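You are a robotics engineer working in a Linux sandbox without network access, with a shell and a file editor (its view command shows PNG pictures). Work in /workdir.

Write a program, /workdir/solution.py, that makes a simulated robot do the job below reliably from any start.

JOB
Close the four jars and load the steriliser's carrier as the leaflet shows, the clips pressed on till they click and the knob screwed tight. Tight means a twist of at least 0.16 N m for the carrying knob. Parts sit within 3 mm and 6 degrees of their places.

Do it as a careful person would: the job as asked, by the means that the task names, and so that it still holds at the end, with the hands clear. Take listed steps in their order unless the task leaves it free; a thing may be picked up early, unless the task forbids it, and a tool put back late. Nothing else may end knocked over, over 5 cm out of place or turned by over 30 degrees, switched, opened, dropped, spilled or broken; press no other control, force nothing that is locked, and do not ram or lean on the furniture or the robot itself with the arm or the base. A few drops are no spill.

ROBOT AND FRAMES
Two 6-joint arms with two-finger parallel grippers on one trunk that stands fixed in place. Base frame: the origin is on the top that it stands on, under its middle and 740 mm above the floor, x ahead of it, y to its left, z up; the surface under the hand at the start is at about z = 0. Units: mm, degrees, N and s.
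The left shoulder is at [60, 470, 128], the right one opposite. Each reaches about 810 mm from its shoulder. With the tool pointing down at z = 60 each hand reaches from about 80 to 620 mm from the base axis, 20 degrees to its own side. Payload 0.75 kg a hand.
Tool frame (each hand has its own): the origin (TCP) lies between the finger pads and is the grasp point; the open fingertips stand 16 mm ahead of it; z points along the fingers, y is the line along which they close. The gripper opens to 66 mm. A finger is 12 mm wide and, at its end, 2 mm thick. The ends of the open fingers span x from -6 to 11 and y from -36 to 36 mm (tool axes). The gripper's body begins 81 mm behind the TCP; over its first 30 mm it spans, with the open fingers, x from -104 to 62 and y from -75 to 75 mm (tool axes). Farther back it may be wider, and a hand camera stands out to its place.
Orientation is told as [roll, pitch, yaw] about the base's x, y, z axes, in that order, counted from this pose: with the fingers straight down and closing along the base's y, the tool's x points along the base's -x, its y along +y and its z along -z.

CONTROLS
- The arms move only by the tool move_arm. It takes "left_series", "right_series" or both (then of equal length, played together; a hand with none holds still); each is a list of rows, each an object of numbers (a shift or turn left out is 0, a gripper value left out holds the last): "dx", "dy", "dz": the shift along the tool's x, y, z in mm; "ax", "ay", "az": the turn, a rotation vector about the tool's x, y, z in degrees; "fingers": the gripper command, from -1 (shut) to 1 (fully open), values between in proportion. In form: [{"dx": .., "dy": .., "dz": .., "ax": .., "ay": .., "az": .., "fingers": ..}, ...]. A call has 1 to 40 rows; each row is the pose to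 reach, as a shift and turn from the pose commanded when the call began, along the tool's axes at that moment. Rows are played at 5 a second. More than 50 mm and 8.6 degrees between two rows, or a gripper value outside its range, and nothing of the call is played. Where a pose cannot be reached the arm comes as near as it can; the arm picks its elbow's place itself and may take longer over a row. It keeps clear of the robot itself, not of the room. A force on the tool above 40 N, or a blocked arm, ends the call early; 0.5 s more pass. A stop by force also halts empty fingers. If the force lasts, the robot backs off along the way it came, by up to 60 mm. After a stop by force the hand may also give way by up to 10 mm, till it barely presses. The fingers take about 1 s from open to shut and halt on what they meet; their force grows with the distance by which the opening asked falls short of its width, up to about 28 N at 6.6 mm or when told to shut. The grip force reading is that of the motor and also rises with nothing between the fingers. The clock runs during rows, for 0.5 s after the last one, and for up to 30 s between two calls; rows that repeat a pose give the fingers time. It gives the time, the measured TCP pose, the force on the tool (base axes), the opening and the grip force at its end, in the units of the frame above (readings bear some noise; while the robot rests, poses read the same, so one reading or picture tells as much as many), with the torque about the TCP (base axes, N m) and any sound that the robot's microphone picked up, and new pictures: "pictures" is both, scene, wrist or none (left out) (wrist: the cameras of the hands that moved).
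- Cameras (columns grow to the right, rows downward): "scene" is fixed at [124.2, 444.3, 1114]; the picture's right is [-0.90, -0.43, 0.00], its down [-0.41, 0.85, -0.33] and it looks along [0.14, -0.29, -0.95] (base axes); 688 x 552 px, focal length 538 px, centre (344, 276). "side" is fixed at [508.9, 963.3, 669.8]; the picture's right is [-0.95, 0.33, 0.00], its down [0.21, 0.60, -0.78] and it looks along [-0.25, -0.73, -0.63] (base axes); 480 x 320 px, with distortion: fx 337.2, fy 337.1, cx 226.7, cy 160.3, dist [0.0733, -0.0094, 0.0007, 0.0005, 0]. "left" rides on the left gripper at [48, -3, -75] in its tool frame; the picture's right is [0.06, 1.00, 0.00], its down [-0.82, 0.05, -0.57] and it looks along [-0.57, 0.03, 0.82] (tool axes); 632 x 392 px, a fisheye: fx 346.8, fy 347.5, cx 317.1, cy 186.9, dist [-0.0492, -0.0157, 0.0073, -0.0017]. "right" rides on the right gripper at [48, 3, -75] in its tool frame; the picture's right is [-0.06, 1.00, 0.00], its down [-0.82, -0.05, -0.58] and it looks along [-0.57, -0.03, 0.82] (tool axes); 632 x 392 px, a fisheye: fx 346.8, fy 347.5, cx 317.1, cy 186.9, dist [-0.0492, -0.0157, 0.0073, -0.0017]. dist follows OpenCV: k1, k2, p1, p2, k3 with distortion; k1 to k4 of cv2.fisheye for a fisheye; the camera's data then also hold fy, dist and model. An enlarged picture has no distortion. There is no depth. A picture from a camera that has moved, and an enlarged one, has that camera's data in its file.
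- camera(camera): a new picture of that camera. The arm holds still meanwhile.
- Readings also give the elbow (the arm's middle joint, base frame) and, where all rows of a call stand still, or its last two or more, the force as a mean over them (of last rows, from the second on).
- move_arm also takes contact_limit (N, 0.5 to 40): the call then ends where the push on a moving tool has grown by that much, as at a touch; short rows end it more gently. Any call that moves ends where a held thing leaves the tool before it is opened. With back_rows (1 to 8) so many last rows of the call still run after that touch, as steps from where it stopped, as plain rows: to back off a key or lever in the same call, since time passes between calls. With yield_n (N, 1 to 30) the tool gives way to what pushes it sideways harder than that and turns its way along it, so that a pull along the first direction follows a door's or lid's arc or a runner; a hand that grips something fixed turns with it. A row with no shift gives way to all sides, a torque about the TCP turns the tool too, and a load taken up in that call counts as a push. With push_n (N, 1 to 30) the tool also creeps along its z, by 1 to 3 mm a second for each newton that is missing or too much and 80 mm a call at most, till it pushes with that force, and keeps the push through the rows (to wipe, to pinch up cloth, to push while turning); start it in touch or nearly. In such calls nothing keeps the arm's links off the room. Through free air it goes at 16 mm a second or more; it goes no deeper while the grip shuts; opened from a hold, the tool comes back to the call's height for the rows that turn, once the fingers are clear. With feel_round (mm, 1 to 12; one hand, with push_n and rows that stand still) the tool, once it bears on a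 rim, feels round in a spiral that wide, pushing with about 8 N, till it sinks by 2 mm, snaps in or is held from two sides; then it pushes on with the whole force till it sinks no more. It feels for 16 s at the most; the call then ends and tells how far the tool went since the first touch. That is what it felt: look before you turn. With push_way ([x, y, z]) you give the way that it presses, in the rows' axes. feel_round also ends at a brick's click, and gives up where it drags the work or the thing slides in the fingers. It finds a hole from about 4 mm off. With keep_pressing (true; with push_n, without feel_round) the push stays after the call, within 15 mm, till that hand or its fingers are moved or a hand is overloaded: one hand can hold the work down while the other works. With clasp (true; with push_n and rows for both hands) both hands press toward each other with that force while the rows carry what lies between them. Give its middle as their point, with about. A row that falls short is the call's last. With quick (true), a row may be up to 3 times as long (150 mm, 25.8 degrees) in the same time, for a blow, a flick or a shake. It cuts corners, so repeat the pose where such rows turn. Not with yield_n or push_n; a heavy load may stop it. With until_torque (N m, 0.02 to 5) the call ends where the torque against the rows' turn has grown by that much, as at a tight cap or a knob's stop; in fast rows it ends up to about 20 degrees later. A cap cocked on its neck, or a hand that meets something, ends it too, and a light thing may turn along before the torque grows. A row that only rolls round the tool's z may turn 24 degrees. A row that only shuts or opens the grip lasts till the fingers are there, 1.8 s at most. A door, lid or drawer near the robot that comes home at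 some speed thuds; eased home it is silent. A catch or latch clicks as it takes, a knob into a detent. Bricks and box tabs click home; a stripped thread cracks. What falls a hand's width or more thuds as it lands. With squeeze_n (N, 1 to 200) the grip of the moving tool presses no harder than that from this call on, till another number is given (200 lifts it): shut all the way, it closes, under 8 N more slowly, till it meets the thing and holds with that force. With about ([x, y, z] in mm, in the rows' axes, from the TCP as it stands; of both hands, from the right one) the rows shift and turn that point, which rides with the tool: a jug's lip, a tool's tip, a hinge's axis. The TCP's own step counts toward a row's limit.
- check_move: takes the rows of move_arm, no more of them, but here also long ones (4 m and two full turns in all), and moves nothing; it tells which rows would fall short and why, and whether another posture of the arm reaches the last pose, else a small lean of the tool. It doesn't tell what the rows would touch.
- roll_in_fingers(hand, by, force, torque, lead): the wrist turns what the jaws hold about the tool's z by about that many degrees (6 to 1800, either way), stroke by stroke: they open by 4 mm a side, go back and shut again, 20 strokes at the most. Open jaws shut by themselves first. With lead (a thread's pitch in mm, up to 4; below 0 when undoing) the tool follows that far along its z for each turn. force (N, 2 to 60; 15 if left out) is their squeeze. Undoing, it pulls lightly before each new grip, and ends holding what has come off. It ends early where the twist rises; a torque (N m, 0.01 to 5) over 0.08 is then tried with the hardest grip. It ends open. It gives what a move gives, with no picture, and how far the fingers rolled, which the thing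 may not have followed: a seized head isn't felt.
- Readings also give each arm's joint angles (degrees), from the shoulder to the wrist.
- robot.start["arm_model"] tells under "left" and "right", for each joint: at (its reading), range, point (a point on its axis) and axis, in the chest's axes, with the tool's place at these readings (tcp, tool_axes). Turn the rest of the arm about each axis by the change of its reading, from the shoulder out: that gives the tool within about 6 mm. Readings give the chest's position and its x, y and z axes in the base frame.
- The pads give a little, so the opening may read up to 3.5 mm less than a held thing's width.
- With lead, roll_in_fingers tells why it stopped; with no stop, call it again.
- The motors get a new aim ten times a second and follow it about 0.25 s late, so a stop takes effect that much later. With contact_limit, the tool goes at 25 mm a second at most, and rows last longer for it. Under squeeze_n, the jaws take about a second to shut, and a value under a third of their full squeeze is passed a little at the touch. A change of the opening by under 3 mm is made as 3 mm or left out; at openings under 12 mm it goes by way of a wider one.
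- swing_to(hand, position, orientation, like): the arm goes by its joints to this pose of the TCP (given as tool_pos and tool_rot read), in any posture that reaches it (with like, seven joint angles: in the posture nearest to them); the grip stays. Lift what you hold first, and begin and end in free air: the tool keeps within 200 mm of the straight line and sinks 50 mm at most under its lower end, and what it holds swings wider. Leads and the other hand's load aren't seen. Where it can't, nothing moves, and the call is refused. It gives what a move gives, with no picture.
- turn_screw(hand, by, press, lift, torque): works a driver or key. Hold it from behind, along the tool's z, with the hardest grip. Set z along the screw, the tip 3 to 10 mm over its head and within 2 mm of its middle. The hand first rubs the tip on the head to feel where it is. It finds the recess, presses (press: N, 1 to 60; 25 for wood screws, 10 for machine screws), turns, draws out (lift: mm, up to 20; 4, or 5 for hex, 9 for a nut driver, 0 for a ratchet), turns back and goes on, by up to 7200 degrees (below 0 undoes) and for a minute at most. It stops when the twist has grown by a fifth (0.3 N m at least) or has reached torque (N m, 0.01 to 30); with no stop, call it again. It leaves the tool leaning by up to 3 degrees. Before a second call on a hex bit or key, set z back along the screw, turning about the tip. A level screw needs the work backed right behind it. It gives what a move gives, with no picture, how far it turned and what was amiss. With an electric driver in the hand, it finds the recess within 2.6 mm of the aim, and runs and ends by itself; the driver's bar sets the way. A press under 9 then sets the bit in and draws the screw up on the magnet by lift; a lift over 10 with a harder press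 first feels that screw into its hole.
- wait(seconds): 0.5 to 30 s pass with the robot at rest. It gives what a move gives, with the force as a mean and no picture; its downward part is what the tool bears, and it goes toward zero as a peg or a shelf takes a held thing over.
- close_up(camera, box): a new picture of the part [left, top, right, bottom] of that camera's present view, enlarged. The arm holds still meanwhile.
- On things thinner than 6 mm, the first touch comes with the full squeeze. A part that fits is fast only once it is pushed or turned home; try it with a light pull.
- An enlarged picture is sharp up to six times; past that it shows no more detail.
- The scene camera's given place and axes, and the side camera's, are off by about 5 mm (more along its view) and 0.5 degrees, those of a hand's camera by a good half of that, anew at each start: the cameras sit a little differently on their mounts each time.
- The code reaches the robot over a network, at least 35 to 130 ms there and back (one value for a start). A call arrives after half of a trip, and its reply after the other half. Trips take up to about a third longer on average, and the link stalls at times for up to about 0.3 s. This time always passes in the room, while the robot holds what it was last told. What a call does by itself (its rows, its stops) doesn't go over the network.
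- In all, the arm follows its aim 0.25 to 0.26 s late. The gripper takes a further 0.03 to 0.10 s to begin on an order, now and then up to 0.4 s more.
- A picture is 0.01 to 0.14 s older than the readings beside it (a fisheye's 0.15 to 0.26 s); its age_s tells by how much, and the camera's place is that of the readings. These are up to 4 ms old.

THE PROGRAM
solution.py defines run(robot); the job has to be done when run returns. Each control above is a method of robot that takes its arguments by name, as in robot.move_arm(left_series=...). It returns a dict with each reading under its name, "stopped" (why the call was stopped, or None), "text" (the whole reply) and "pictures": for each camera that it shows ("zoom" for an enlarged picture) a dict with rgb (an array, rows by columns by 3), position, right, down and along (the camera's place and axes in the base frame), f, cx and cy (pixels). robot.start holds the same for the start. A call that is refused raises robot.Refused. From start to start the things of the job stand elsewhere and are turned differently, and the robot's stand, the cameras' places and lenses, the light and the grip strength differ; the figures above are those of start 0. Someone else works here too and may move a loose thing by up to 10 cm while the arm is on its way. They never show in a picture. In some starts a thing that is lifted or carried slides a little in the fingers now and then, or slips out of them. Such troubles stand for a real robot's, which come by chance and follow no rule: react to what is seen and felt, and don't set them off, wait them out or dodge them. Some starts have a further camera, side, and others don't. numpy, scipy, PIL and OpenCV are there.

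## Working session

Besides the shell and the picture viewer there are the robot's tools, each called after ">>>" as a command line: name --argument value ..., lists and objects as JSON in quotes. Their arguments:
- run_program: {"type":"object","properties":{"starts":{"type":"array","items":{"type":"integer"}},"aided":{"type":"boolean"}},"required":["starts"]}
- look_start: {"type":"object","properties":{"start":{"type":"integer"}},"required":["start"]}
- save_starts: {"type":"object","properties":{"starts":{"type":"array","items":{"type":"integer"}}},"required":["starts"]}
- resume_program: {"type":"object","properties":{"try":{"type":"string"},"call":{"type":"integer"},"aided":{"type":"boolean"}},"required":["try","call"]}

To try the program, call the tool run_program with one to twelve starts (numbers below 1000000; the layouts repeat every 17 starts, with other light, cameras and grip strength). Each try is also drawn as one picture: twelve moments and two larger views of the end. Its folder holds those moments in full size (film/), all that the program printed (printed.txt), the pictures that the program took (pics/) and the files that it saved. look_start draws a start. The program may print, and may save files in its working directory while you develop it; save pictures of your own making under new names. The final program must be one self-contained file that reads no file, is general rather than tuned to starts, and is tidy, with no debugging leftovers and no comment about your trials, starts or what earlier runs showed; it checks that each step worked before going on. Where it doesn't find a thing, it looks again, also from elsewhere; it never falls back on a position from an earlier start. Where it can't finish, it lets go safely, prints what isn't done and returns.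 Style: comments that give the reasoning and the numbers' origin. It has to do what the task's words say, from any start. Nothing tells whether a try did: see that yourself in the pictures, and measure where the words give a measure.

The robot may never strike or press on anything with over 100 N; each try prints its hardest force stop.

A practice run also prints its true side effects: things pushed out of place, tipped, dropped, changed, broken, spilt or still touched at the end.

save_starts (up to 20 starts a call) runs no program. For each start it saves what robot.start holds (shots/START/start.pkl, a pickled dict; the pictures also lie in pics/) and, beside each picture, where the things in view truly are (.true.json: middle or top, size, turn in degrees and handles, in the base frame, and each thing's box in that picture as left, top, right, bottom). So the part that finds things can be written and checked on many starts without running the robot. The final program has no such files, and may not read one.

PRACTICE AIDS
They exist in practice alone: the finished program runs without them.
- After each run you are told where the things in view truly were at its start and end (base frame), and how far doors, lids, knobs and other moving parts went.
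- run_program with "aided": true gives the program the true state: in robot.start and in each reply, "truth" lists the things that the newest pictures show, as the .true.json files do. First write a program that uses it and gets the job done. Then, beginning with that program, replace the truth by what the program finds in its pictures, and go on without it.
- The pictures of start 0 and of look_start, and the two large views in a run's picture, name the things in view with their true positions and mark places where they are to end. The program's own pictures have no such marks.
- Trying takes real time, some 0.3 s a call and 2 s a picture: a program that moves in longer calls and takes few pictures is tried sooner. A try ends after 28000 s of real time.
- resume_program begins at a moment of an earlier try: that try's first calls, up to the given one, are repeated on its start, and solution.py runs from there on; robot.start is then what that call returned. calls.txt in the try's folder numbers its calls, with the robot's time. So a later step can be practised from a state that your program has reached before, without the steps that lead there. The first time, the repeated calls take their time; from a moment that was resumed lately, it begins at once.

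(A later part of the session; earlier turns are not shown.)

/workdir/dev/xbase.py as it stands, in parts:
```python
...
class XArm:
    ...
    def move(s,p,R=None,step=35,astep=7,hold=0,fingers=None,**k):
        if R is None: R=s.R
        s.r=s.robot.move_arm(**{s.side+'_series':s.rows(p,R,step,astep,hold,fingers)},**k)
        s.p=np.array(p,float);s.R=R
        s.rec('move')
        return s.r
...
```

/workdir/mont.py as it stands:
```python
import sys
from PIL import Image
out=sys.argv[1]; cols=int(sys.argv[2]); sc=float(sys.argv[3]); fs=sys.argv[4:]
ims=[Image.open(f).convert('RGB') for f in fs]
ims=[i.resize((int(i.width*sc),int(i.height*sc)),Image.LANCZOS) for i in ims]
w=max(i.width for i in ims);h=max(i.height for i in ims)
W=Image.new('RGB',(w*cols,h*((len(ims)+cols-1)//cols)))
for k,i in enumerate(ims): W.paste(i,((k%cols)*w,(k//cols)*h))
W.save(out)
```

View /tmp/m.png

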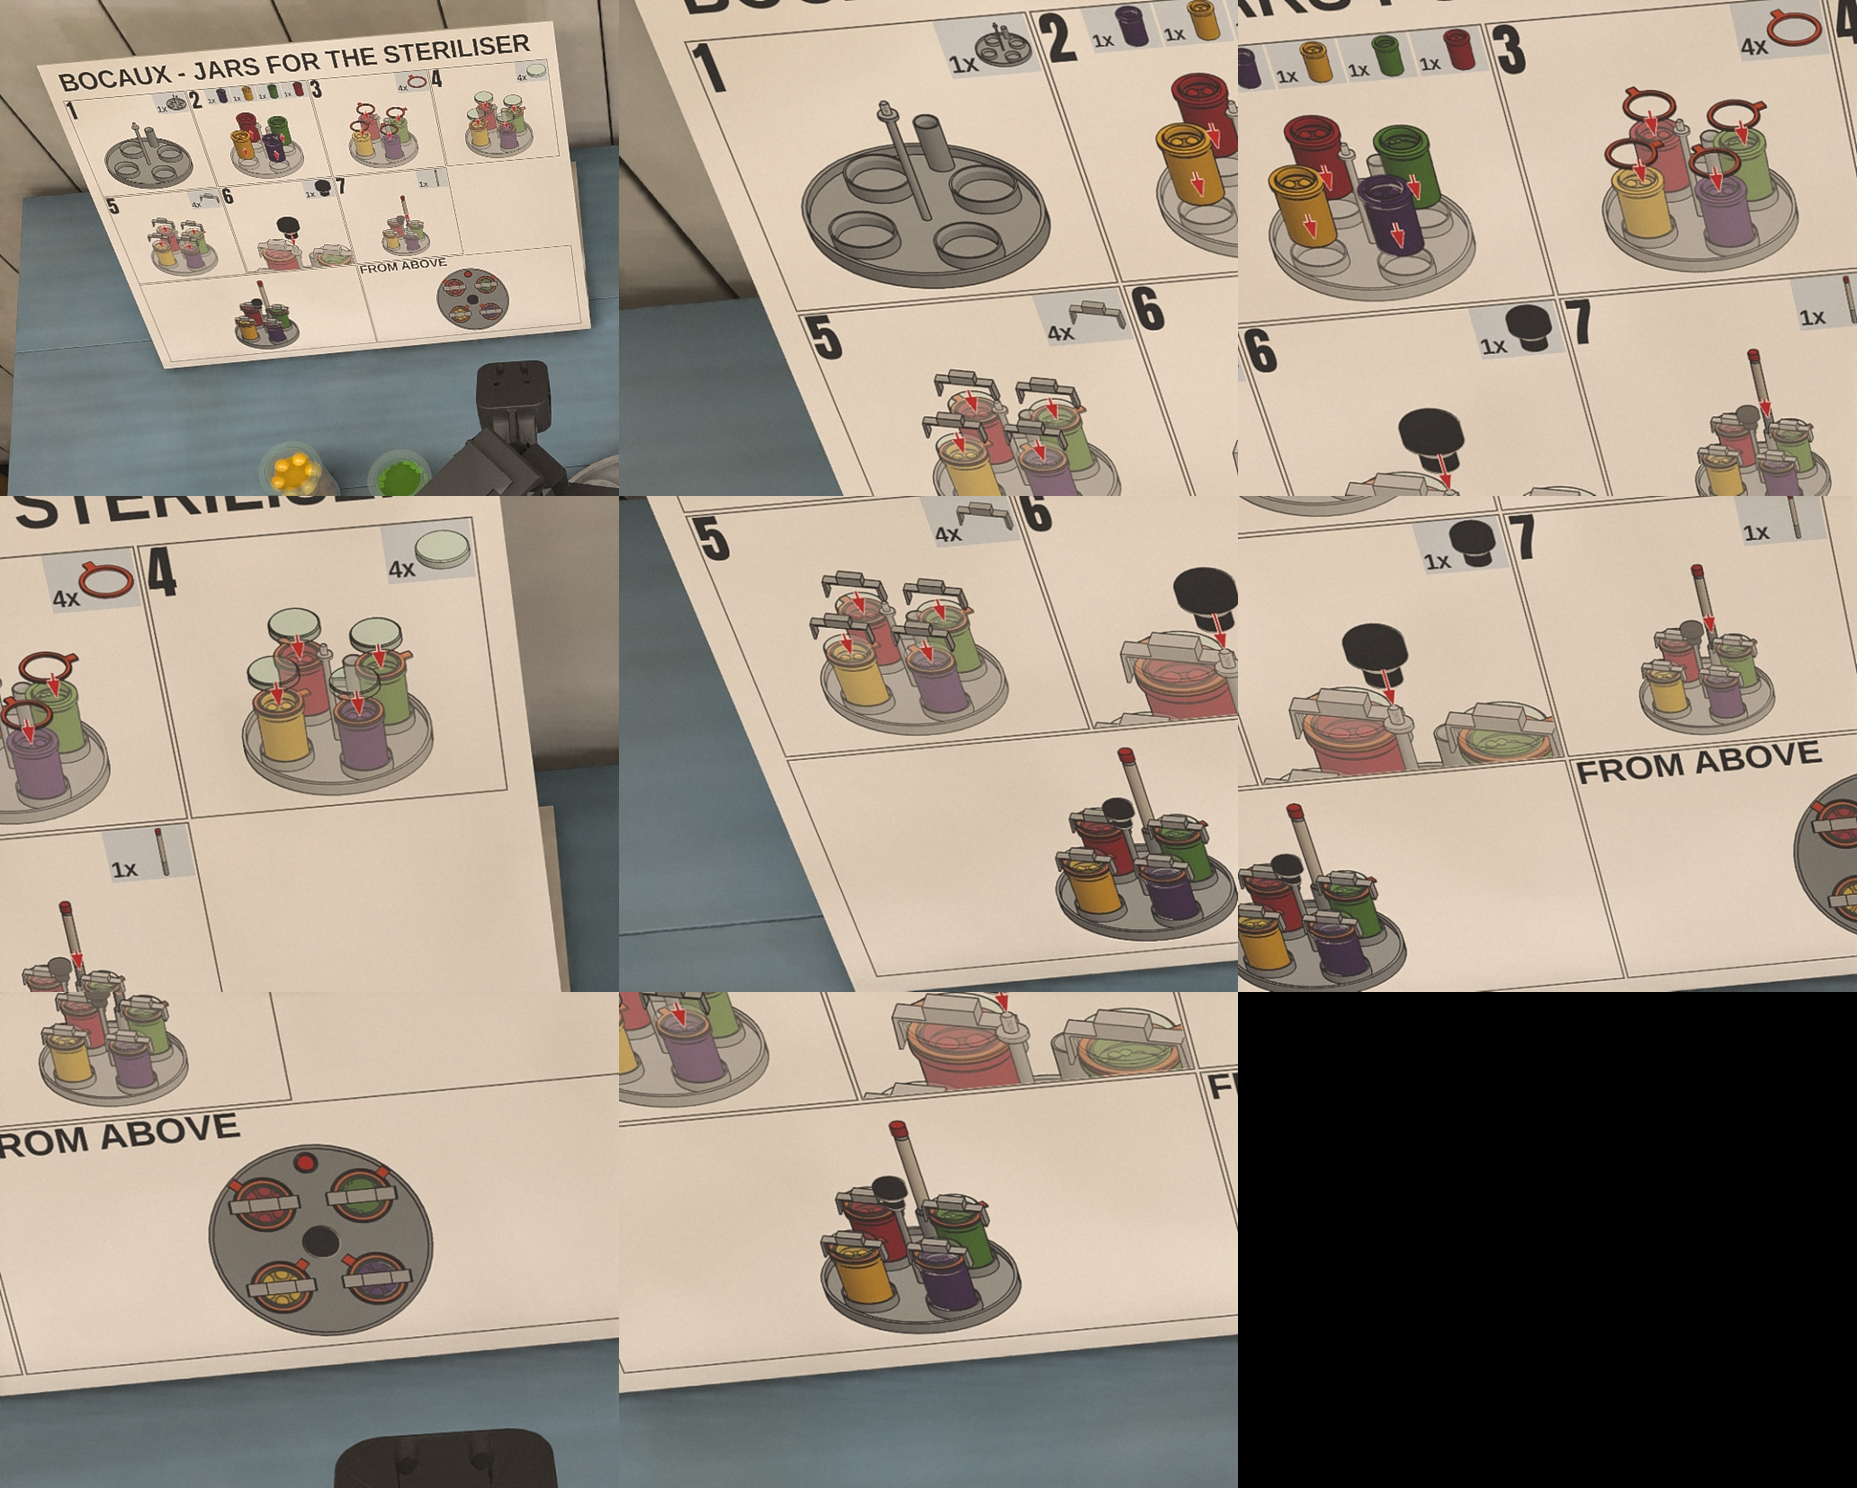

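View /tmp/m2.png

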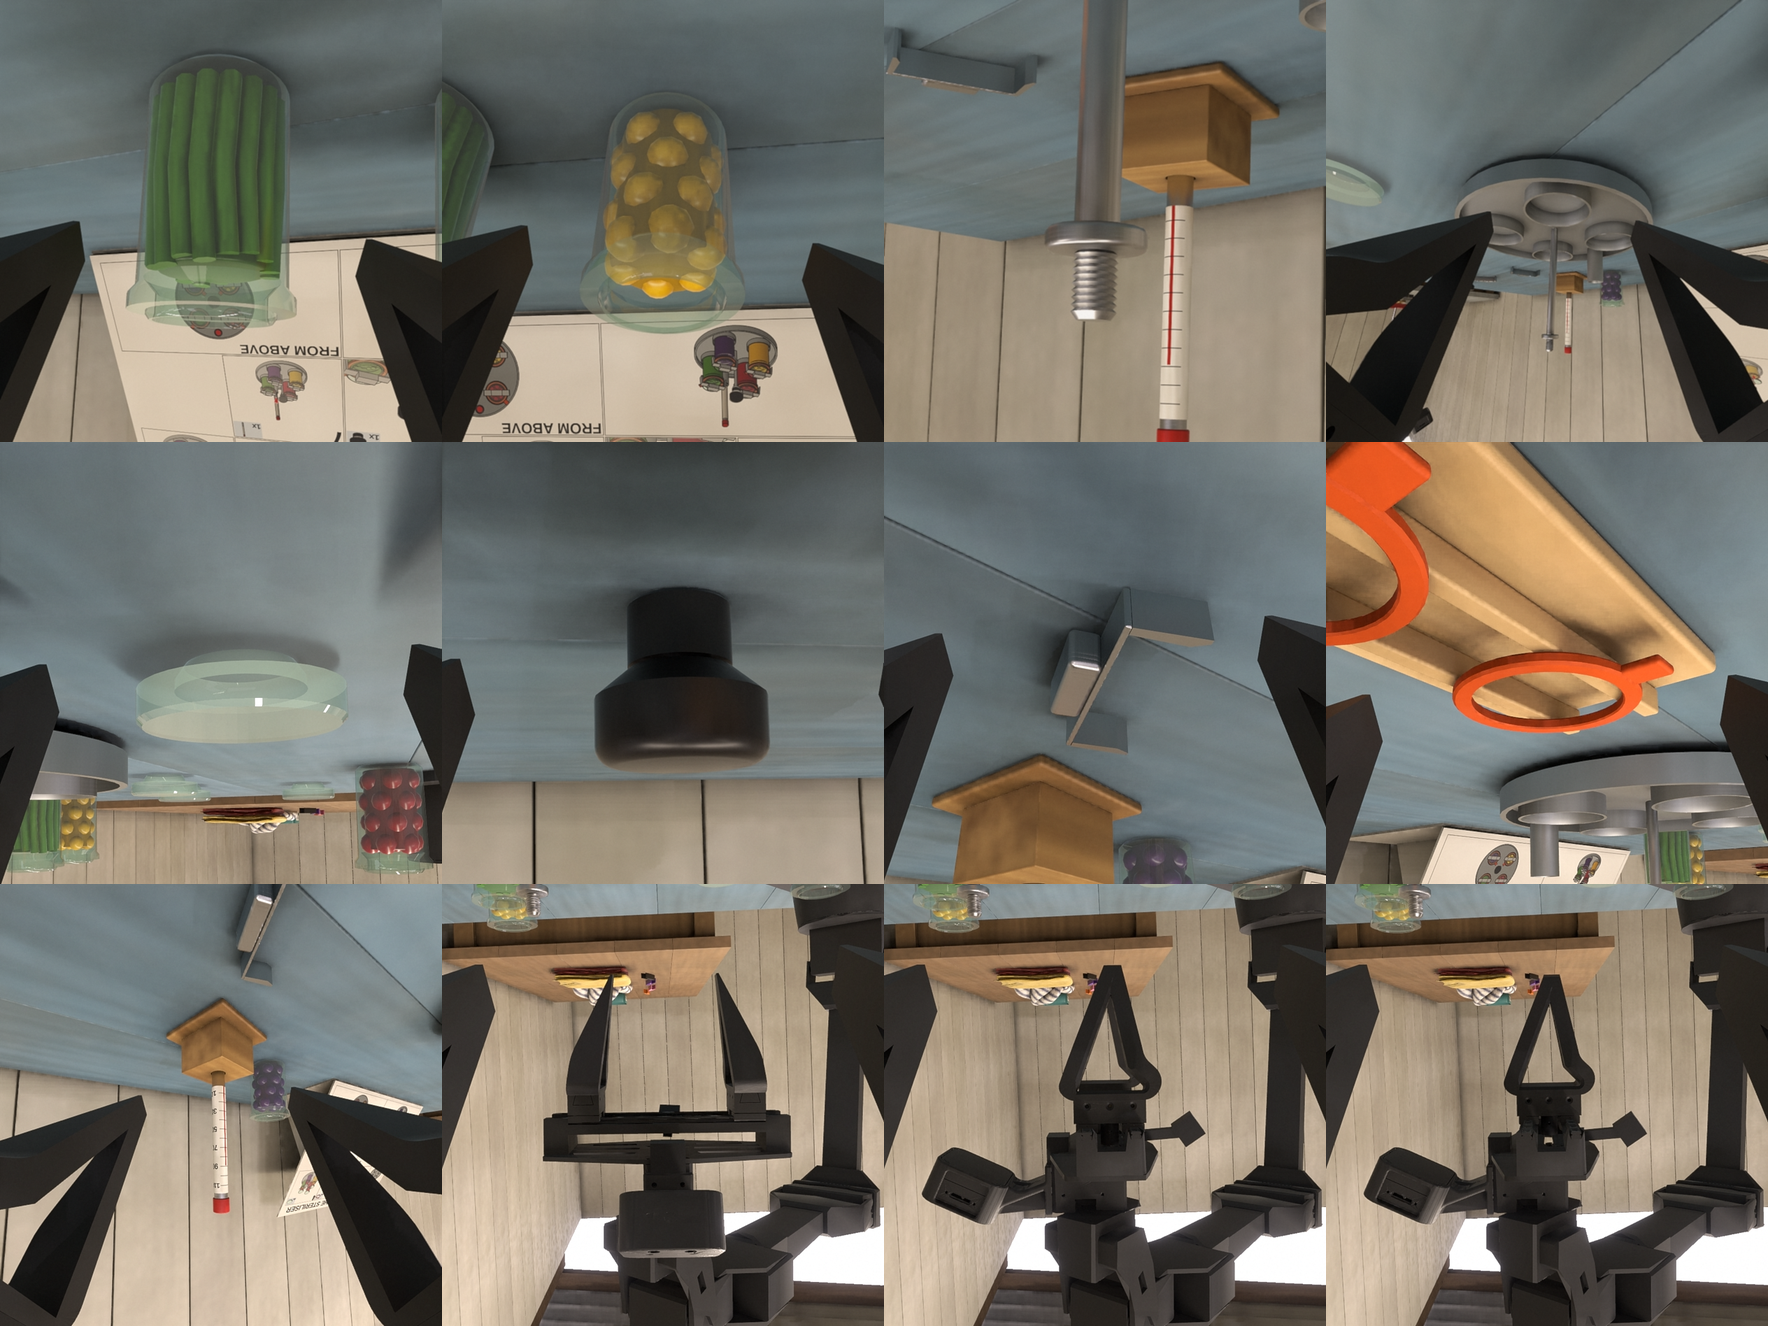

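```bash
cd /workdir; cat dev/e3.py; python3 - <<'E'
import pickle,numpy as np
log,Z,st=pickle.load(open('runs/006_start7/data.pkl','rb'))
print(st.keys())
print({k:v for k,v in st['pictures']['left'].items() if k!='rgb'})
print({k:v for k,v in Z['carrier'].items() if k!='rgb'})
print({k:v for k,v in log[3]['r'].items() if k not in('pictures','truth')})
_,Z=pickle.load(open('runs/005_start4/data.pkl','rb'))
for k in('jar','post','knob','carr'): print(k,{a:v for a,v in Z[k].items() if a in('f','cx','cy','position','along')},Z[k]['rgb'].shape)
E
grep -n close_up runs/005_start4/calls.txt | head -8; head -c 1500 shots/0/pics/000_scene.true.json
```

```text
def run(robot):
    log=[];out=open('out.txt','w');Z={}
    def P(*a): print(*a,file=out,flush=True)
    T=robot.start['truth'];C=np.array(T[0]['centre']);C[2]=20
    L=XArm(robot,'left',log);R=XArm(robot,'right',log)
    park={'left':np.array([10,-25,100,0,95,0.]),'right':np.array([-10,-25,100,0,95,0.])}
    for A in (L,R):
        A.swing(A.p+[0,0,60],A.R);move_q(A,park[A.side])
    r=robot.camera(camera='scene');Z['scene']=r['pictures']['scene']
    u=Cam(Z['scene']).proj(C+[0,0,20]);Z['carrier']=robot.close_up(camera='scene',box=[int(u[0]-75),int(u[1]-62),int(u[0]+75),int(u[1]+62)])['pictures']['zoom']
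    rng=np.random.default_rng(1)
    for A in (L,R):
        c0=Cam(robot.start['pictures'][A.side]);Rc=rpy2R(robot.start[A.side+'_tool_rot']).T@c0.R
        n=0
        while n<22:
            p=np.array([rng.uniform(130,480),rng.uniform(-330,330),rng.uniform(190,300)])
            if abs(p[1]-C[1])>150 and (p[1]-C[1])*SH[A.side][1]<0: continue
            Rr=Rz(rng.uniform(-180,180))@Ry(-rng.uniform(0,35))@Rz(rng.uniform(-180,180))@DOWN
            q=ik(A.side,p,Rr)
            if q is None or not(25<q[4]<120 and abs(q[3])<60 and abs(q[5])<160 and 25<q[2]<165): continue
            X=(Rr@Rc).T@(C-p-Rr@CAMP[A.side]);u=c0.pix(X)
            if not(250<u[0]<380 and 70<u[1]<190 and np.linalg.norm(X)<400): continue
            q0=ik(A.side,A.p,A.R)
            ok=True
            for t in np.linspace(0,1,15):
                pp,RR=fk(A.side,q0+(q-q0)*t)
                if pp[2]<185 or (pp[0]>400 and pp[2]<230) or np.hypot(pp[0],pp[1])<200 or pp[0]>490: ok=False
            if not ok: continue
            move_q(A,q,hold=2,pictures='wrist');n+=1
            P(np.round(q),A.err(),A.r['stopped'])
        move_q(A,park[A.side])
    pickle.dump((log,Z,robot.start),open('data.pkl','wb'))
dict_keys(['stopped', 'text', 't', 'left_tool_pos', 'left_tool_rot', 'left_wrist_force', 'left_wrist_torque', 'left_grip_width', 'left_finger_force', 'left_joint angles', 'left_elbow', 'right_tool_pos', 'right_tool_rot', 'right_wrist_force', 'right_wrist_torque', 'right_grip_width', 'right_finger_force', 'right_joint angles', 'right_elbow', 'chest position', 'chest axes', 'truth', 'pictures', 'arm_model'])
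{'position': array([285.9, 114.8, 293. ]), 'right': array([-0.0546,  0.9984,  0.0118]), 'down': array([0.8219, 0.0382, 0.5683]), 'along': array([ 0.567 ,  0.0408, -0.8227]), 'f': 346.8, 'cx': 317.1, 'cy': 186.9, 'fy': 347.5, 'dist': array([-0.0492, -0.0157,  0.0073, -0.0017]), 'model': 'fisheye', 'age_s': 0.171}
{'position': array([ 531.6, -105.7, 1526.7]), 'right': array([0.733 , 0.6802, 0.    ]), 'down': array([ 0.678 , -0.7306, -0.0812]), 'along': array([-0.0552,  0.0595, -0.9967]), 'f': 3290.1, 'cx': 366.3, 'cy': 382.8, 'age_s': 0.081}
{'stopped': None, 'text': "t: 8.9\nleft_tool_pos: [309.1, 513.5, 301.9]\nleft_tool_rot: [0.0, -8.8, 10.1]\nleft_wrist_force: [3.2, 1.8, 2.8]\nleft_wrist_torque: [-0.09, 0.23, -0.02]\nleft_grip_width: 65.9\nleft_finger_force: 0.1\nleft_joint angles: [-9.9, -24.2, 0.0, 100.1, 0.0, 95.3, 0.1]\nleft_elbow: [-8.1, 458.0, 426.1]\nright_tool_pos: [311.6, -511.2, 299.8]\nright_tool_rot: [-0.2, -9.0, -10.0]\nright_wrist_force: [5.4, -0.7, 6.2]\nright_wrist_torque: [0.09, 0.22, 0.0]\nright_grip_width: 65.9\nright_finger_force: 0.1\nright_joint angles: [-9.0, -24.0, 0.0, 100.4, -0.4, 94.7, 0.9]\nright_elbow: [-7.0, -458.9, 425.9]\nright joints allow a turn about the tool's z of: [170.0, -170.0]\nchest position: [0.0, -0.0, 128.0]\nchest axes: [[1.0, 0.0, 0.0], [0.0, 1.0, 0.0], [0.0, 0.0, 1.0]]", 't': 8.9, 'left_tool_pos': [309.1, 513.5, 301.9], 'left_tool_rot': [0.0, -8.8, 10.1], 'left_wrist_force': [3.2, 1.8, 2.8], 'left_wrist_torque': [-0.09, 0.23, -0.02], 'left_grip_width': 65.9, 'left_finger_force': 0.1, 'left_joint angles': [-9.9, -24.2, 0.0, 100.1, 0.0, 95.3, 0.1], 'left_elbow': [-8.1, 458.0, 426.1], 'right_tool_pos': [311.6, -511.2, 299.8], 'right_tool_rot': [-0.2, -9.0, -10.0], 'right_wrist_force': [5.4, -0.7, 6.2], 'right_wrist_torque':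 [0.09, 0.22, 0.0], 'right_grip_width': 65.9, 'right_finger_force': 0.1, 'right_joint angles': [-9.0, -24.0, 0.0, 100.4, -0.4, 94.7, 0.9], 'right_elbow': [-7.0, -458.9, 425.9], "right joints allow a turn about the tool's z of": [170.0, -170.0], 'chest position': [0.0, -0.0, 128.0], 'chest axes': [[1.0, 0.0, 0.0], [0.0, 1.0, 0.0], [0.0, 0.0, 1.0]]}
jar {'position': array([318.4, 359.7,  96.6]), 'along': array([ 0.9336, -0.3452, -0.0963]), 'f': 602.0, 'cx': 308.6, 'cy': 453.9} (632, 632, 3)
post {'position': array([267.3, 216.2, 162. ]), 'along': array([ 0.6652, -0.7404, -0.0966]), 'f': 1315.9, 'cx': 328.5, 'cy': 419.0} (632, 632, 3)
knob {'position': array([ 324.6, -422.3,   51.5]), 'along': array([ 0.9871,  0.1306, -0.0922]), 'f': 886.3, 'cx': 325.3, 'cy': 477.6} (632, 632, 3)
carr {'position': array([219.6, 273.7, 119.6]), 'along': array([ 0.6489, -0.7133, -0.2645]), 'f': 304.2, 'cx': 334.2, 'cy': 371.8} (632, 632, 3)
4:4 3.4 s close_up
7:7 8.0 s close_up
11:11 13.0 s close_up
15:15 18.7 s close_up
19:19 23.1 s close_up
24:24 32.6 s close_up
28:28 40.4 s close_up
32:32 46.6 s close_up
{"time_s": 0.0, "things": [{"name": "jar carrier", "centre": [374.0, 45.0, 74.0], "size": [214.0, 214.0, 147.0], "yaw": -92.0, "tilt": 0, "foot_top_z": [0.0, 147.0], "box": [268, 191, 363, 282]}, {"name": "cherry jar", "centre": [193.0, 301.0, 41.0], "size": [57.0, 57.0, 81.0], "yaw": -99.0, "tilt": 0, "foot_top_z": [0.0, 81.0], "box": [330, 356, 353, 388]}, {"name": "rubber seal", "centre": [223.0, -137.0, 18.0], "size": [68.0, 57.0, 4.0], "yaw": 178.0, "tilt": 0, "foot_top_z": [16.0, 20.0], "box": [395, 182, 424, 205]}, {"name": "glass lid", "centre": [552.0, 182.0, 9.0], "size": [57.0, 57.0, 17.0], "yaw": 3.0, "tilt": 0, "foot_top_z": [0.0, 17.0], "box": [202, 257, 227, 269]}, {"name":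 "bean jar", "centre": [488.0, 333.0, 41.0], "size": [57.0, 57.0, 81.0], "yaw": 152.0, "tilt": 0, "foot_top_z": [0.0, 81.0], "box": [183, 308, 218, 342]}, {"name": "rubber seal", "centre": [220.0, -221.0, 18.0], "size": [68.0, 57.0, 4.0], "yaw": 178.0, "tilt": 0, "foot_top_z": [16.0, 20.0], "box": [411, 154, 439, 176]}, {"name": "glass lid", "centre": [178.0, 41.0, 9.0], "size": [57.0, 57.0, 17.0], "yaw": 155.0, "tilt": 0, "foot_top_z": [0.0, 17.0], "box": [383, 257, 410, 283]}, {"name": "mirabelle jar", "centre": [474.0, 588.0, 41.0], "size": [57.0, 57.0, 81.0], "yaw": 169.0, "tilt": 0, "foot_top_z": [0.0, 81.0], "box": [119, 430, 161, 463]}, {"name": "rubber seal", "centre": [217.0, -305.0, 18.0], "size": [68.0, 57.0, 4.0], "yaw": 178.0, "tilt": 0, "foot_top_z": [16.0, 20.0], "box": [426, 1
```

```bash
cd /workdir; python3 mont.py /tmp/m.png 5 0.55 $(for i in 0 1 2 3 4 5 6 7 8 9 10 11 12 13 14 15 16; do echo shots/$i/pics/000_scene.png; done)
```

```text
(no output)
```

View /tmp/m.png

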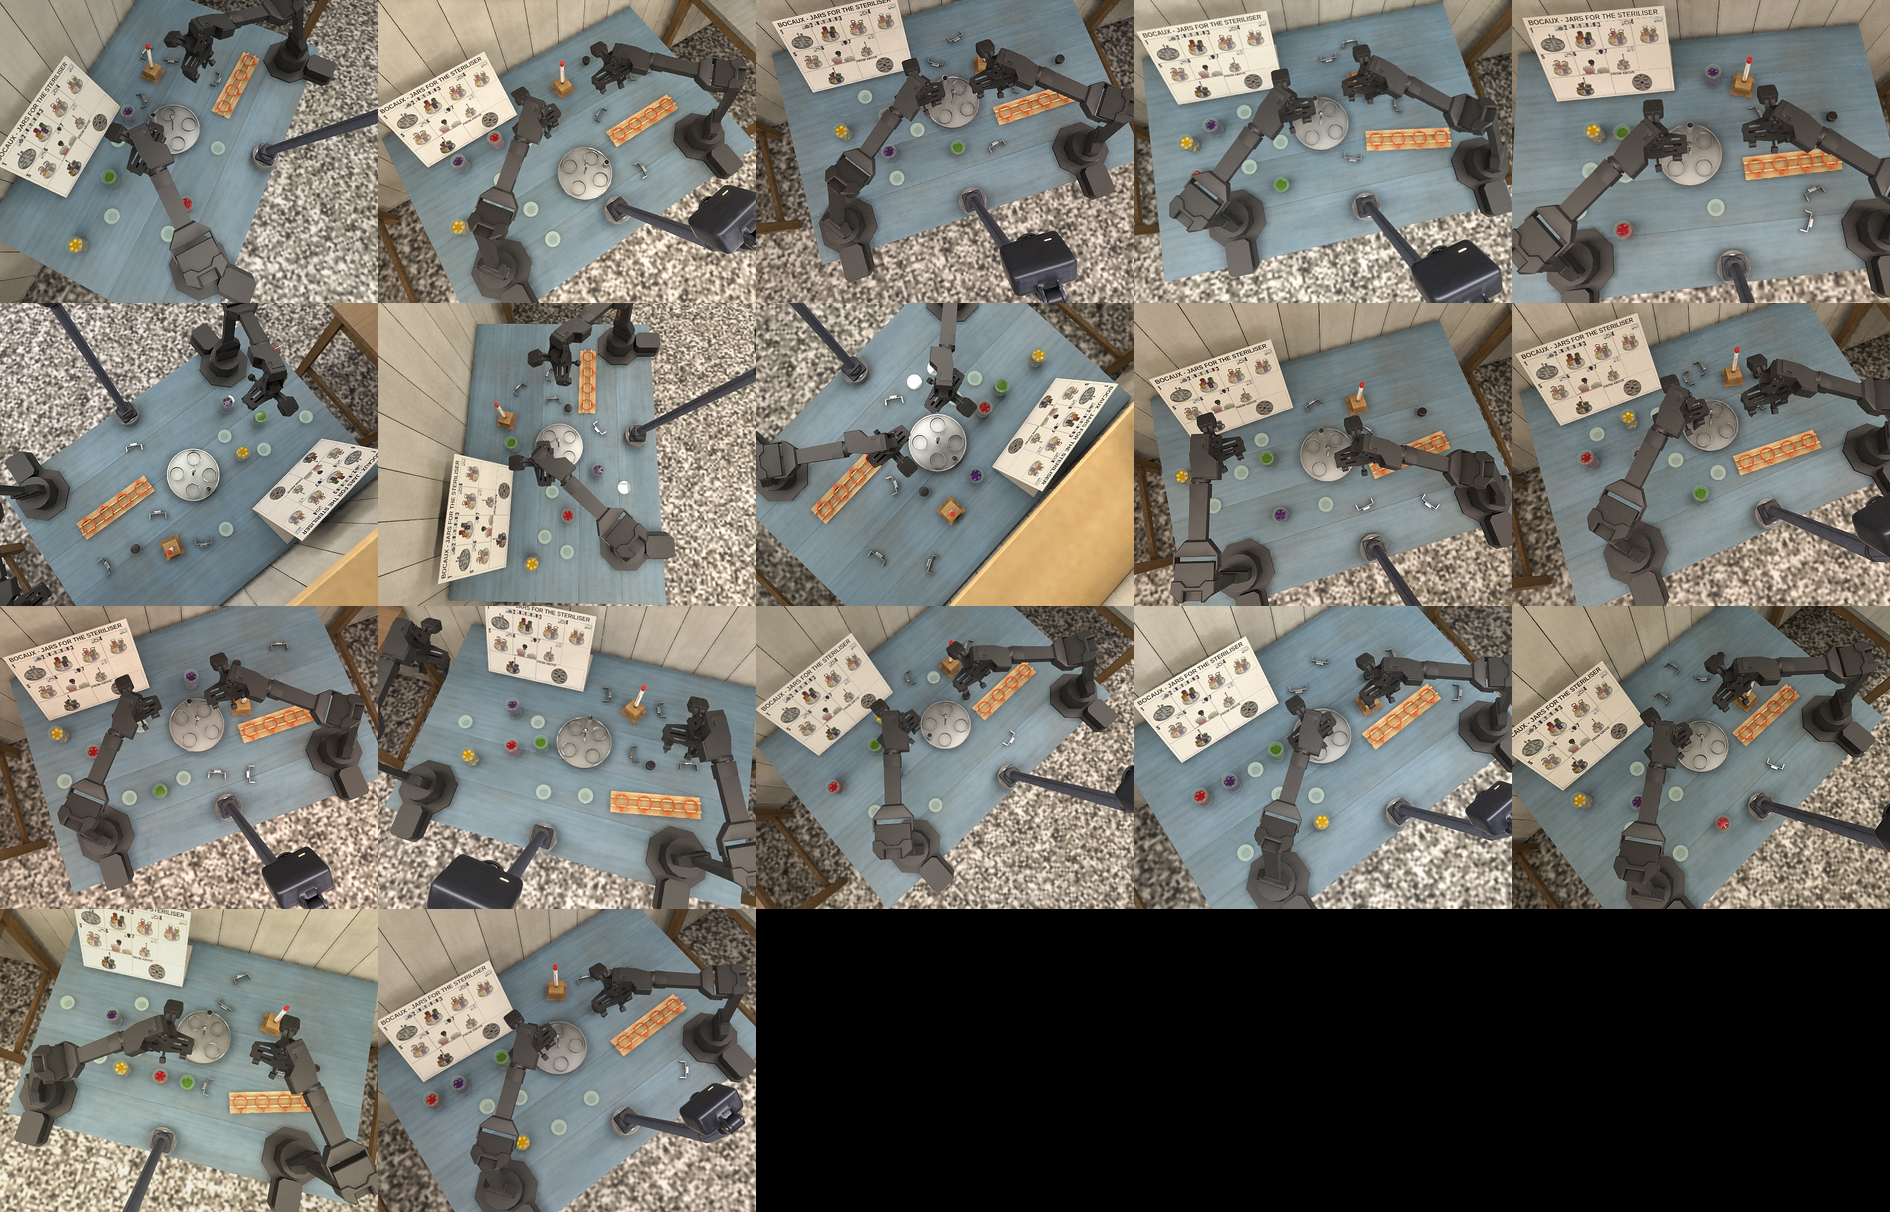

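```bash
mkdir -p /workdir/src; cd /workdir; cat > src/a_geometry.py <<'E'
"""Close four preserving jars and load the steriliser's carrier.

Units are mm, degrees and N. A pose is a 4 x 4 matrix; most helpers also take stacks of poses.
The world frame is the robot's base frame, with z = 0 on the table.
"""
import copy
import itertools

import cv2
import numpy as np
from scipy import ndimage
from scipy.spatial.transform import Rotation


class Trouble(Exception):
    """A step did not go as planned; the caller looks again and retries."""


# ---------------------------------------------------------------------------------------------
# Geometry
# ---------------------------------------------------------------------------------------------

def turn(axis, angle):
    """The pose that turns about the axis 'x', 'y' or 'z'."""
    angle = np.radians(angle)
    i, j = {"x": (1, 2), "y": (2, 0), "z": (0, 1)}[axis]
    pose = np.tile(np.eye(4), np.shape(angle) + (1, 1))
    pose[..., i, i] = pose[..., j, j] = np.cos(angle)
    pose[..., j, i] = np.sin(angle)
    pose[..., i, j] = -np.sin(angle)
    return pose


def shift(x=0.0, y=0.0, z=0.0):
    offset = np.stack(np.broadcast_arrays(x, y, z), -1)
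    pose = np.tile(np.eye(4), offset.shape[:-1] + (1, 1))
    pose[..., :3, 3] = offset
    return pose


def to_pose(six):
    """The pose of a shift and a rotation vector, six numbers in all."""
    six = np.asarray(six, float)
    pose = shift(six[..., 0], six[..., 1], six[..., 2])
    turns = Rotation.from_rotvec(np.radians(six[..., 3:]).reshape(-1, 3)).as_matrix()
    pose[..., :3, :3] = turns.reshape(six.shape[:-1] + (3, 3))
    return pose


def to_six(pose):
    turns = Rotation.from_matrix(pose[..., :3, :3].reshape(-1, 3, 3)).as_rotvec(degrees=True)
    return np.concatenate([pose[..., :3, 3], turns.reshape(pose.shape[:-2] + (3,))], -1)


def inverse(pose):
    return np.linalg.inv(pose)


def apply(pose, points):
    """Points (n x 3) carried by a pose, or by each pose of a stack."""
    return np.asarray(points, float) @ np.swapaxes(pose[..., :3, :3], -1, -2) + pose[..., None, :3, 3]


def nudge(pose, six):
    """The pose shifted along, and turned in place about, the axes of its parent frame."""
    step = to_pose(six)
    moved = step @ pose
    moved[..., :3, 3] = pose[..., :3, 3] + step[..., :3, 3]
    return moved


def gap(pose, start):
    """The six numbers with which nudge() takes start to pose."""
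    step = pose @ inverse(start)
    step[..., :3, 3] = pose[..., :3, 3] - start[..., :3, 3]
    return to_six(step)


def length(vectors):
    return np.linalg.norm(vectors, axis=-1)


def unit(vectors):
    return vectors / (length(vectors)[..., None] + 1e-12)


def wrap(angle, period=360.0):
    return (angle + period / 2) % period - period / 2


def bearing(vector):
    return np.degrees(np.arctan2(vector[..., 1], vector[..., 0]))


def lean(pose):
    """The angle between a pose's z axis and the vertical."""
    return np.degrees(np.arccos(np.clip(pose[..., 2, 2], -1, 1)))


def grid(*axes):
    """All combinations of the given values, one in each row."""
    return np.stack(np.meshgrid(*axes, indexing="ij"), -1).reshape(-1, len(axes)).astype(float)


E
cat > src/b_camera.py <<'E'
# ---------------------------------------------------------------------------------------------
# Cameras
# ---------------------------------------------------------------------------------------------

class View:
    """One picture with its lens and its pose (x right, y down, z along the view)."""

    def __init__(self, picture):
        self.rgb = np.ascontiguousarray(picture["rgb"])
        self.pose = shift(*picture["position"])
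        axes = np.transpose([picture["right"], picture["down"], picture["along"]])
        self.pose[:3, :3] = Rotation.from_matrix(axes).as_matrix()
        self.focal = np.array([picture["f"], picture.get("fy", picture["f"])], float)
        self.centre = np.array([picture["cx"], picture["cy"]], float)
        self.fisheye = picture["dist"] if picture.get("model") == "fisheye" else None
        self.hidden = np.zeros(self.rgb.shape[:2], bool)    # pixels that show the robot itself

    @property
    def eye(self):
        return self.pose[:3, 3]

    @property
    def size(self):
        return np.array(self.rgb.shape[1::-1])

    def at(self, pose):
        """The same picture, taken to have been shot from another pose."""
        other = copy.copy(self)
        other.pose = pose
        return other

    def bend(self, angle):
        """The fisheye's radius, in focal lengths, for a ray at this angle (radians)."""
        return angle * np.polyval([*self.fisheye[::-1], 1.0], angle * angle)

    def pixels(self, points):
        local = (np.asarray(points, float) - self.eye) @ self.pose[:3, :3]
        if self.fisheye is None:
            flat = local[..., :2] / np.maximum(local[..., 2:], 1e-3)
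        else:
            # The lens polynomial holds only a little beyond the picture's corners (1.15 rad).
            angle = np.arctan2(length(local[..., :2]), local[..., 2])
            radius = np.where(angle < 1.3, self.bend(angle), angle)
            flat = unit(local[..., :2]) * radius[..., None]
        return flat * self.focal + self.centre

    def rays(self, pixels):
        flat = (np.asarray(pixels, float) - self.centre) / self.focal
        if self.fisheye is not None:
            radius = angle = length(flat)[..., None] + 1e-9
            for _ in range(8):
                angle = angle * radius / self.bend(angle)
            flat = unit(flat) * np.tan(angle)
        return unit(np.concatenate([flat, np.ones_like(flat[..., :1])], -1)) @ self.pose[:3, :3].T

    def on_level(self, pixels, height):
        """Where the rays of these pixels meet the level plane at this height."""
        rays = self.rays(pixels)
        return self.eye + rays * (height - self.eye[2]) / np.minimum(rays[..., 2:], -1e-3)

    def shows(self, pixels, border=3):
        """Which pixels lie in the picture and not on the robot."""
        inside = np.all((pixels >= border) & (pixels < self.size - 1 - border), -1)
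        return inside & ~self.sample(self.hidden, pixels)

    def sample(self, image, pixels):
        cells = np.clip(np.rint(pixels), 0, self.size - 1).astype(int)
        return image[cells[..., 1], cells[..., 0]]

    def hide(self, points, margin):
        """Mark the convex hull of these points, widened by margin pixels, as robot."""
        hull = cv2.convexHull(np.clip(self.pixels(points), -2e4, 2e4).astype(np.int32))
        mask = self.hidden.astype(np.uint8)
        cv2.fillConvexPoly(mask, hull, 1)
        cv2.polylines(mask, [hull], True, 1, max(1, int(2 * margin)))
        self.hidden = mask > 0

    def box_round(self, points, margin, aspect):
        """A close-up box of this width-to-height ratio that holds the points, as far as it can."""
        pixels = np.clip(self.pixels(points), 0, self.size)
        low, high = pixels.min(0) - margin, pixels.max(0) + margin
        # Enlarging more than six times shows no more detail.
        width = max(high[0] - low[0], (high[1] - low[1]) * aspect, self.size[0] / 6)
        span = np.minimum([width, width / aspect], self.size)
        low = np.clip((low + high - span) / 2, 0, self.size - span)
        return [int(v) for v in (*low, *(low + span))]


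E
cat > src/c_arm.py <<'E'
# ---------------------------------------------------------------------------------------------
# Arms
# ---------------------------------------------------------------------------------------------

# Link lengths and joint ranges as robot.start["arm_model"] gives them. Joints are counted here so
# that both arms share one chain; MIRROR turns them into the left arm's readings.
SHOULDERS = {"left": shift(60, 470, 128), "right": shift(60, -470, 128)}
MIRROR = {"left": np.array([-1, 1, 1, -1, 1, -1]), "right": np.ones(6)}
ELBOW_OFFSET, UPPER_ARM, FOREARM, HAND_LENGTH = 59.55, 300.0, 300.0, 200.0
FINGERS_DOWN = turn("y", 180)       # the tool pose that reads as roll = pitch = yaw = 0
FULL_OPENING = 66.0

# The joints are kept some degrees inside their ranges, which leaves room for the lead of the aim.
# The elbow is also kept from stretching out and the wrist from straightening, where a small move
# of the tool takes a large one of the joints.
JOINT_LOW = np.array([-165, -95, 26, -160, 14, -166])
JOINT_HIGH = np.array([165, 64, 168, 160, 120, 166])

# Rough link masses (kg). They only give the shape of the gravity load; its effect is learnt.
UPPER_ARM_MASS, FOREARM_MASS, HAND_MASS = 0.8, 0.95, 1.1


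def chain(joints):
    """The poses of the upper arm, forearm and tool, seen from the shoulder."""
    q = np.moveaxis(np.asarray(joints, float), -1, 0)
    upper = turn("z", q[0]) @ turn("y", q[1])
    fore = upper @ shift(ELBOW_OFFSET, 0, UPPER_ARM) @ turn("y", q[2] - 90)
    wrist = fore @ shift(FOREARM) @ turn("x", q[3]) @ turn("y", q[4]) @ turn("x", q[5])
    return upper, fore, wrist @ shift(HAND_LENGTH) @ turn("y", 90)


def solve_chain(tool):
    """The joints, elbow up and wrist bent down, for tool poses seen from the shoulder.

    Out of reach the elbow comes out straight, which JOINT_LOW rules out.
    """
    wrist = tool[..., :3, 3] - HAND_LENGTH * tool[..., :3, 2]
    upper = np.hypot(ELBOW_OFFSET, UPPER_ARM)
    crank = np.arctan2(ELBOW_OFFSET, UPPER_ARM)
    bend = np.arccos(np.clip((length(wrist) ** 2 - upper ** 2 - FOREARM ** 2) / (2 * upper * FOREARM), -1, 1))
    rise = (np.arctan2(length(wrist[..., :2]), wrist[..., 2])
            - np.arctan2(FOREARM * np.sin(bend), upper + FOREARM * np.cos(bend)))
    waist, shoulder, elbow = bearing(wrist), np.degrees(rise - crank), np.degrees(bend + crank)
    rest = turn("y", 90 - shoulder - elbow) @ turn("z", -waist) @ tool @ turn("y", -90)
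    hand = np.degrees([np.arctan2(rest[..., 1, 0], -rest[..., 2, 0]),
                       np.arccos(np.clip(rest[..., 0, 0], -1, 1)),
                       np.arctan2(rest[..., 0, 1], rest[..., 0, 2])])
    return np.stack([waist, shoulder, elbow, *hand], -1)


def gravity_load(joints):
    """The torque (N m) that the arm's own weight puts on each joint."""
    upper, fore, tool = chain(joints)
    elbow, wrist = fore[..., :3, 3], tool[..., :3, 3] - HAND_LENGTH * tool[..., :3, 2]
    hand = wrist + 0.42 * HAND_LENGTH * tool[..., :3, 2]
    forearm = 0.4 * elbow + 0.6 * wrist
    on_wrist = HAND_MASS * (hand - wrist)
    on_elbow = HAND_MASS * (hand - elbow) + FOREARM_MASS * (forearm - elbow)
    on_shoulder = HAND_MASS * hand + FOREARM_MASS * forearm + UPPER_ARM_MASS * 0.7 * elbow
    pitch_axis = (fore @ turn("x", np.asarray(joints)[..., 3]))[..., :3, 1]
    levers = [(on_shoulder, upper[..., :3, 1]), (on_elbow, upper[..., :3, 1]),
              (on_wrist, fore[..., :3, 0]), (on_wrist, pitch_axis)]
    loads = [np.sum(np.cross(lever, [0, 0, -9.81e-3]) * axis, -1) for lever, axis in levers]
    return np.stack([0 * loads[0], *loads, 0 * loads[0]], -1)


class Lead:
    """How far each joint's aim must lie beyond the place where the joint is to come to rest.

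    A soft joint hangs under its load and stops short by its friction, which grows with the load
    and depends on the side that it comes from. A Kalman filter learns these three parts, and a
    fourth that holds only nearby, from every free move.
    """

    def __init__(self):
        self.weights = np.zeros((6, 4))
        self.doubt = np.tile(np.diag([0.2, 0.3, 0.08, 0.2]) ** 2, (6, 1, 1))

    @staticmethod
    def terms(joints, sides):
        load = gravity_load(joints)
        return np.stack([load, sides, sides * np.abs(load), np.ones_like(load)], -1)

    def expect(self, joints, sides):
        return np.sum(self.terms(joints, sides) * self.weights, -1)

    def learn(self, joints, sides, lead, travel):
        drift = min(0.012 * travel, 0.12)
        self.doubt += np.diag([0, 0.01 + drift / 3, 0, 0.015 + drift]) ** 2
        for j, terms in enumerate(self.terms(joints, sides)):
            if sides[j]:
                spread = self.doubt[j] @ terms
                gain = spread / (terms @ spread + 0.02 ** 2)
                self.weights[j] += gain * (lead[j] - terms @ self.weights[j])
                self.doubt[j] -= np.outer(gain, spread)


class Arm:
    """One arm with its hand camera. Joints are always those that the motors read."""

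    # The readings' error, found by calibration: an offset and a flex under load (degrees per N m)
    # for each joint, then shift and turn of the shoulder and of the camera on the hand.
    OFFSET, FLEX, BASE, MOUNT = slice(0, 6), slice(6, 12), slice(12, 18), slice(18, 24)

    def __init__(self, robot, side):
        self.robot, self.side = robot, side
        self.lens = View(robot.start["pictures"][side])
        self.mount = inverse(self.read_pose(robot.start)) @ self.lens.pose
        self.errors = np.zeros(24)
        self.lead = Lead()
        self.aim = None         # the commanded joints; None while they are not known
        self.take(robot.start)

    # ----- where the arm is

    def read_pose(self, reply):
        pose = shift(*reply[self.side + "_tool_pos"])
        pose[:3, :3] = Rotation.from_euler("xyz", reply[self.side + "_tool_rot"], degrees=True).as_matrix()
        return pose @ FINGERS_DOWN

    def read_joints(self, pose):
        return solve_chain(inverse(SHOULDERS[self.side]) @ pose)

    def take(self, reply):
        self.reply = reply
        self.joints = self.read_joints(self.read_pose(reply))
        self.opening = reply[self.side + "_grip_width"]

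    def links(self, joints, errors=None):
        """The true poses of the upper arm, forearm and tool for these joint readings."""
        errors = self.errors if errors is None else errors
        true = joints + errors[..., self.OFFSET] + errors[..., self.FLEX] * gravity_load(joints)
        base = SHOULDERS[self.side] @ to_pose(errors[..., self.BASE])
        return [base @ link for link in chain(true)]

    def tool(self, joints=None):
        return self.links(self.joints if joints is None else joints)[2]

    def camera(self, joints, errors=None):
        errors = self.errors if errors is None else errors
        return self.links(joints, errors)[2] @ nudge(self.mount, errors[..., self.MOUNT])

    def solve(self, tool):
        """The joint readings at which the tool truly has this pose."""
        base = SHOULDERS[self.side] @ to_pose(self.errors[self.BASE])
        joints = solve_chain(inverse(base) @ tool) - self.errors[self.OFFSET]
        return joints - self.errors[self.FLEX] * gravity_load(joints)

    @staticmethod
    def allows(joints):
        return np.all((joints >= JOINT_LOW) & (joints <= JOINT_HIGH), -1)

    # ----- moving

    def anchor(self):
        """Make the commanded pose known: rows are relative to it, and a stop changes it."""
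        self.aim = self.joints + self.lead.expect(self.joints, np.zeros(6))
        pose = SHOULDERS[self.side] @ chain(self.aim)[2]
        angles = Rotation.from_matrix((pose @ FINGERS_DOWN)[:3, :3]).as_euler("xyz", degrees=True)
        like = np.insert(self.aim * MIRROR[self.side], 2, 0.0)
        self.take(self.robot.swing_to(hand=self.side, position=pose[:3, 3].tolist(),
                                      orientation=angles.tolist(), like=like.tolist()))

    def send(self, aims, fingers=None, **options):
        """Play one row for each aim. Tells why the robot stopped early, if it did."""
        tools = chain(np.vstack([self.aim, aims]))[2]
        rows = [dict(zip(("dx", "dy", "dz", "ax", "ay", "az"), row.tolist()))
                for row in to_six(inverse(tools[0]) @ tools[1:])]
        if fingers is not None:
            rows = [dict(row, fingers=fingers) for row in rows]
        self.take(self.robot.move_arm(**{self.side + "_series": rows}, **options))
        self.aim = None if self.reply["stopped"] else aims[-1]
        return self.reply["stopped"]

    def follow(self, path, pace=30.0, learn=True, **options):
        """Run along a path of joints, at about pace mm a row, with each joint's lead added."""
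        if self.aim is None:
            self.anchor()
        path = np.vstack([self.joints, path])
        tools = chain(path)[2]
        steps = gap(tools[1:], tools[:-1])
        # Rows may be 50 mm and 8.6 degrees apart; at this ratio a pace of 30 leaves room for the
        # jump of the lead where a joint turns back.
        way = np.cumsum([0, *np.maximum(length(steps[:, :3]), 5.5 * length(steps[:, 3:])) + 1e-6])
        count = int(way[-1] / pace) + 1
        ends = [0.25, 0.6] if way[-1] > 2 * pace else []    # a gentle start and stop
        marks = np.cumsum([0, *ends, *np.ones(count), *ends[::-1]])
        path = np.transpose([np.interp(marks / marks[-1], way / way[-1], joint) for joint in path.T])
        sides = np.zeros_like(path)
        for i in range(1, len(path)):
            # A joint that has next to no way left is not worth turning back.
            needed = np.abs(path[i - 1:] - path[i - 1]).max(0) > 0.025
            sides[i] = np.where(needed, np.sign(path[i] - path[i - 1]), sides[i - 1])
        aims = (path + self.lead.expect(path, sides))[1:]
        aims = np.vstack([aims, aims[-1]])
        # Calls are short enough for their turn to stay under half a circle.
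        for part in np.array_split(aims, (len(aims) - 1) // 24 + 1):
            if self.send(part, **options):
                return self.reply["stopped"]
        if learn:
            self.lead.learn(self.joints, sides[-1], self.aim - self.joints, np.abs(path[-1] - path[0]).sum())
        return None

    def miss(self, joints):
        """How far (mm) the tool is from where these joints put it; 2 mm count for a degree."""
        step = gap(self.tool(joints), self.tool())
        return max(length(step[:3]), 2 * length(step[3:]))

    def go(self, path, within=None, pace=30.0):
        """Follow a path through free air, then close in on its end until within so many mm."""
        for _ in range(6):
            stopped = self.follow(path, pace)
            if stopped:
                raise Trouble(f"the {self.side} arm was stopped: {stopped}")
            if within is None or self.miss(path[-1]) < within:
                return
            path = path[-1:]

    def line(self, tool):
        """The joints along the straight line from the tool's present pose to this one."""
        start = self.tool()
        return self.solve(nudge(start, np.linspace(0, 1, 13)[1:, None] * gap(tool, start)))

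    def set_fingers(self, opening, squeeze=None):
        if self.aim is None:
            self.anchor()
        options = {} if squeeze is None else {"squeeze_n": squeeze}
        self.send(np.tile(self.aim, (3, 1)), float(np.clip(2 * opening / FULL_OPENING - 1, -1, 1)), **options)


E
python3 - <<'E'
import pickle,glob
exec(''.join(open(f).read() for f in sorted(glob.glob('/workdir/src/[abc]_*.py'))))
np.set_printoptions(suppress=True,precision=2,linewidth=200)
class R: pass
for s in range(17):
    r=R();r.start=pickle.load(open(f'/workdir/shots/{s}/start.pkl','rb'))
    for side in('left','right'):
        a=Arm(r,side);q=np.array(r.start[side+'_joint angles'])[[0,1,3,4,5,6]]*MIRROR[side]
        print(s,side,a.joints,np.abs(a.joints-q).max().round(2),to_six(a.mount),a.tool()[:3,3]) if s in(0,5,11,15) or np.abs(a.joints-q).max()>.3 or not a.allows(q) else 0
print(gravity_load(a.joints),a.joints)
E
```

```text
0 left [-38.74  -0.19  82.34   0.1   98.69 -38.62] 0.12 [ 47.19  -1.29 -75.73 -28.1  -26.39  83.62] [335.4 249.5 269.2]
0 right [ 53.26  24.41  52.74  -0.   103.85  53.05] 0.06 [ 46.78   2.6  -75.76 -26.97 -28.51  90.13] [339.5 -95.6 243.3]
5 left [-23.14 -10.26  83.05   0.   107.97 -23.14] 0.06 [ 47.13  -1.6  -75.64 -28.03 -26.51  83.7 ] [325.8 356.4 322.6]
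5 right [-21.08   1.86  92.01  -0.07  87.7  -20.87] 0.04 [ 46.71   2.8  -75.68 -26.79 -28.52  90.29] [ 398.7 -600.8  205.7]
11 left [-0.14 -3.44 86.17  0.1  98.17 -0.13] 0.07 [ 46.2   -2.37 -76.19 -28.15 -26.45  83.58] [395.9 469.5 269. ]
11 right [25.75 -9.5  91.67 -0.1  98.54 25.53] 0.13 [ 46.79   2.03 -76.03 -26.94 -28.51  90.15] [ 333.9 -338.3  274.6]
15 left [-62.56  33.67  33.03   0.06 113.61 -62.24] 0.06 [ 46.62  -1.45 -75.53 -28.07 -26.45  83.65] [286.1  34.9 263.3]
15 right [37.71 -5.33 88.22 -0.11 97.95 37.49] 0.09 [ 46.49   2.46 -76.45 -26.9  -28.5   90.24] [ 318.3 -270.8  269.4]
[ 0.    7.54  4.9   0.   -0.01  0.  ] [50.6   8.42 81.27 -0.01 90.95 50.3 ]
```

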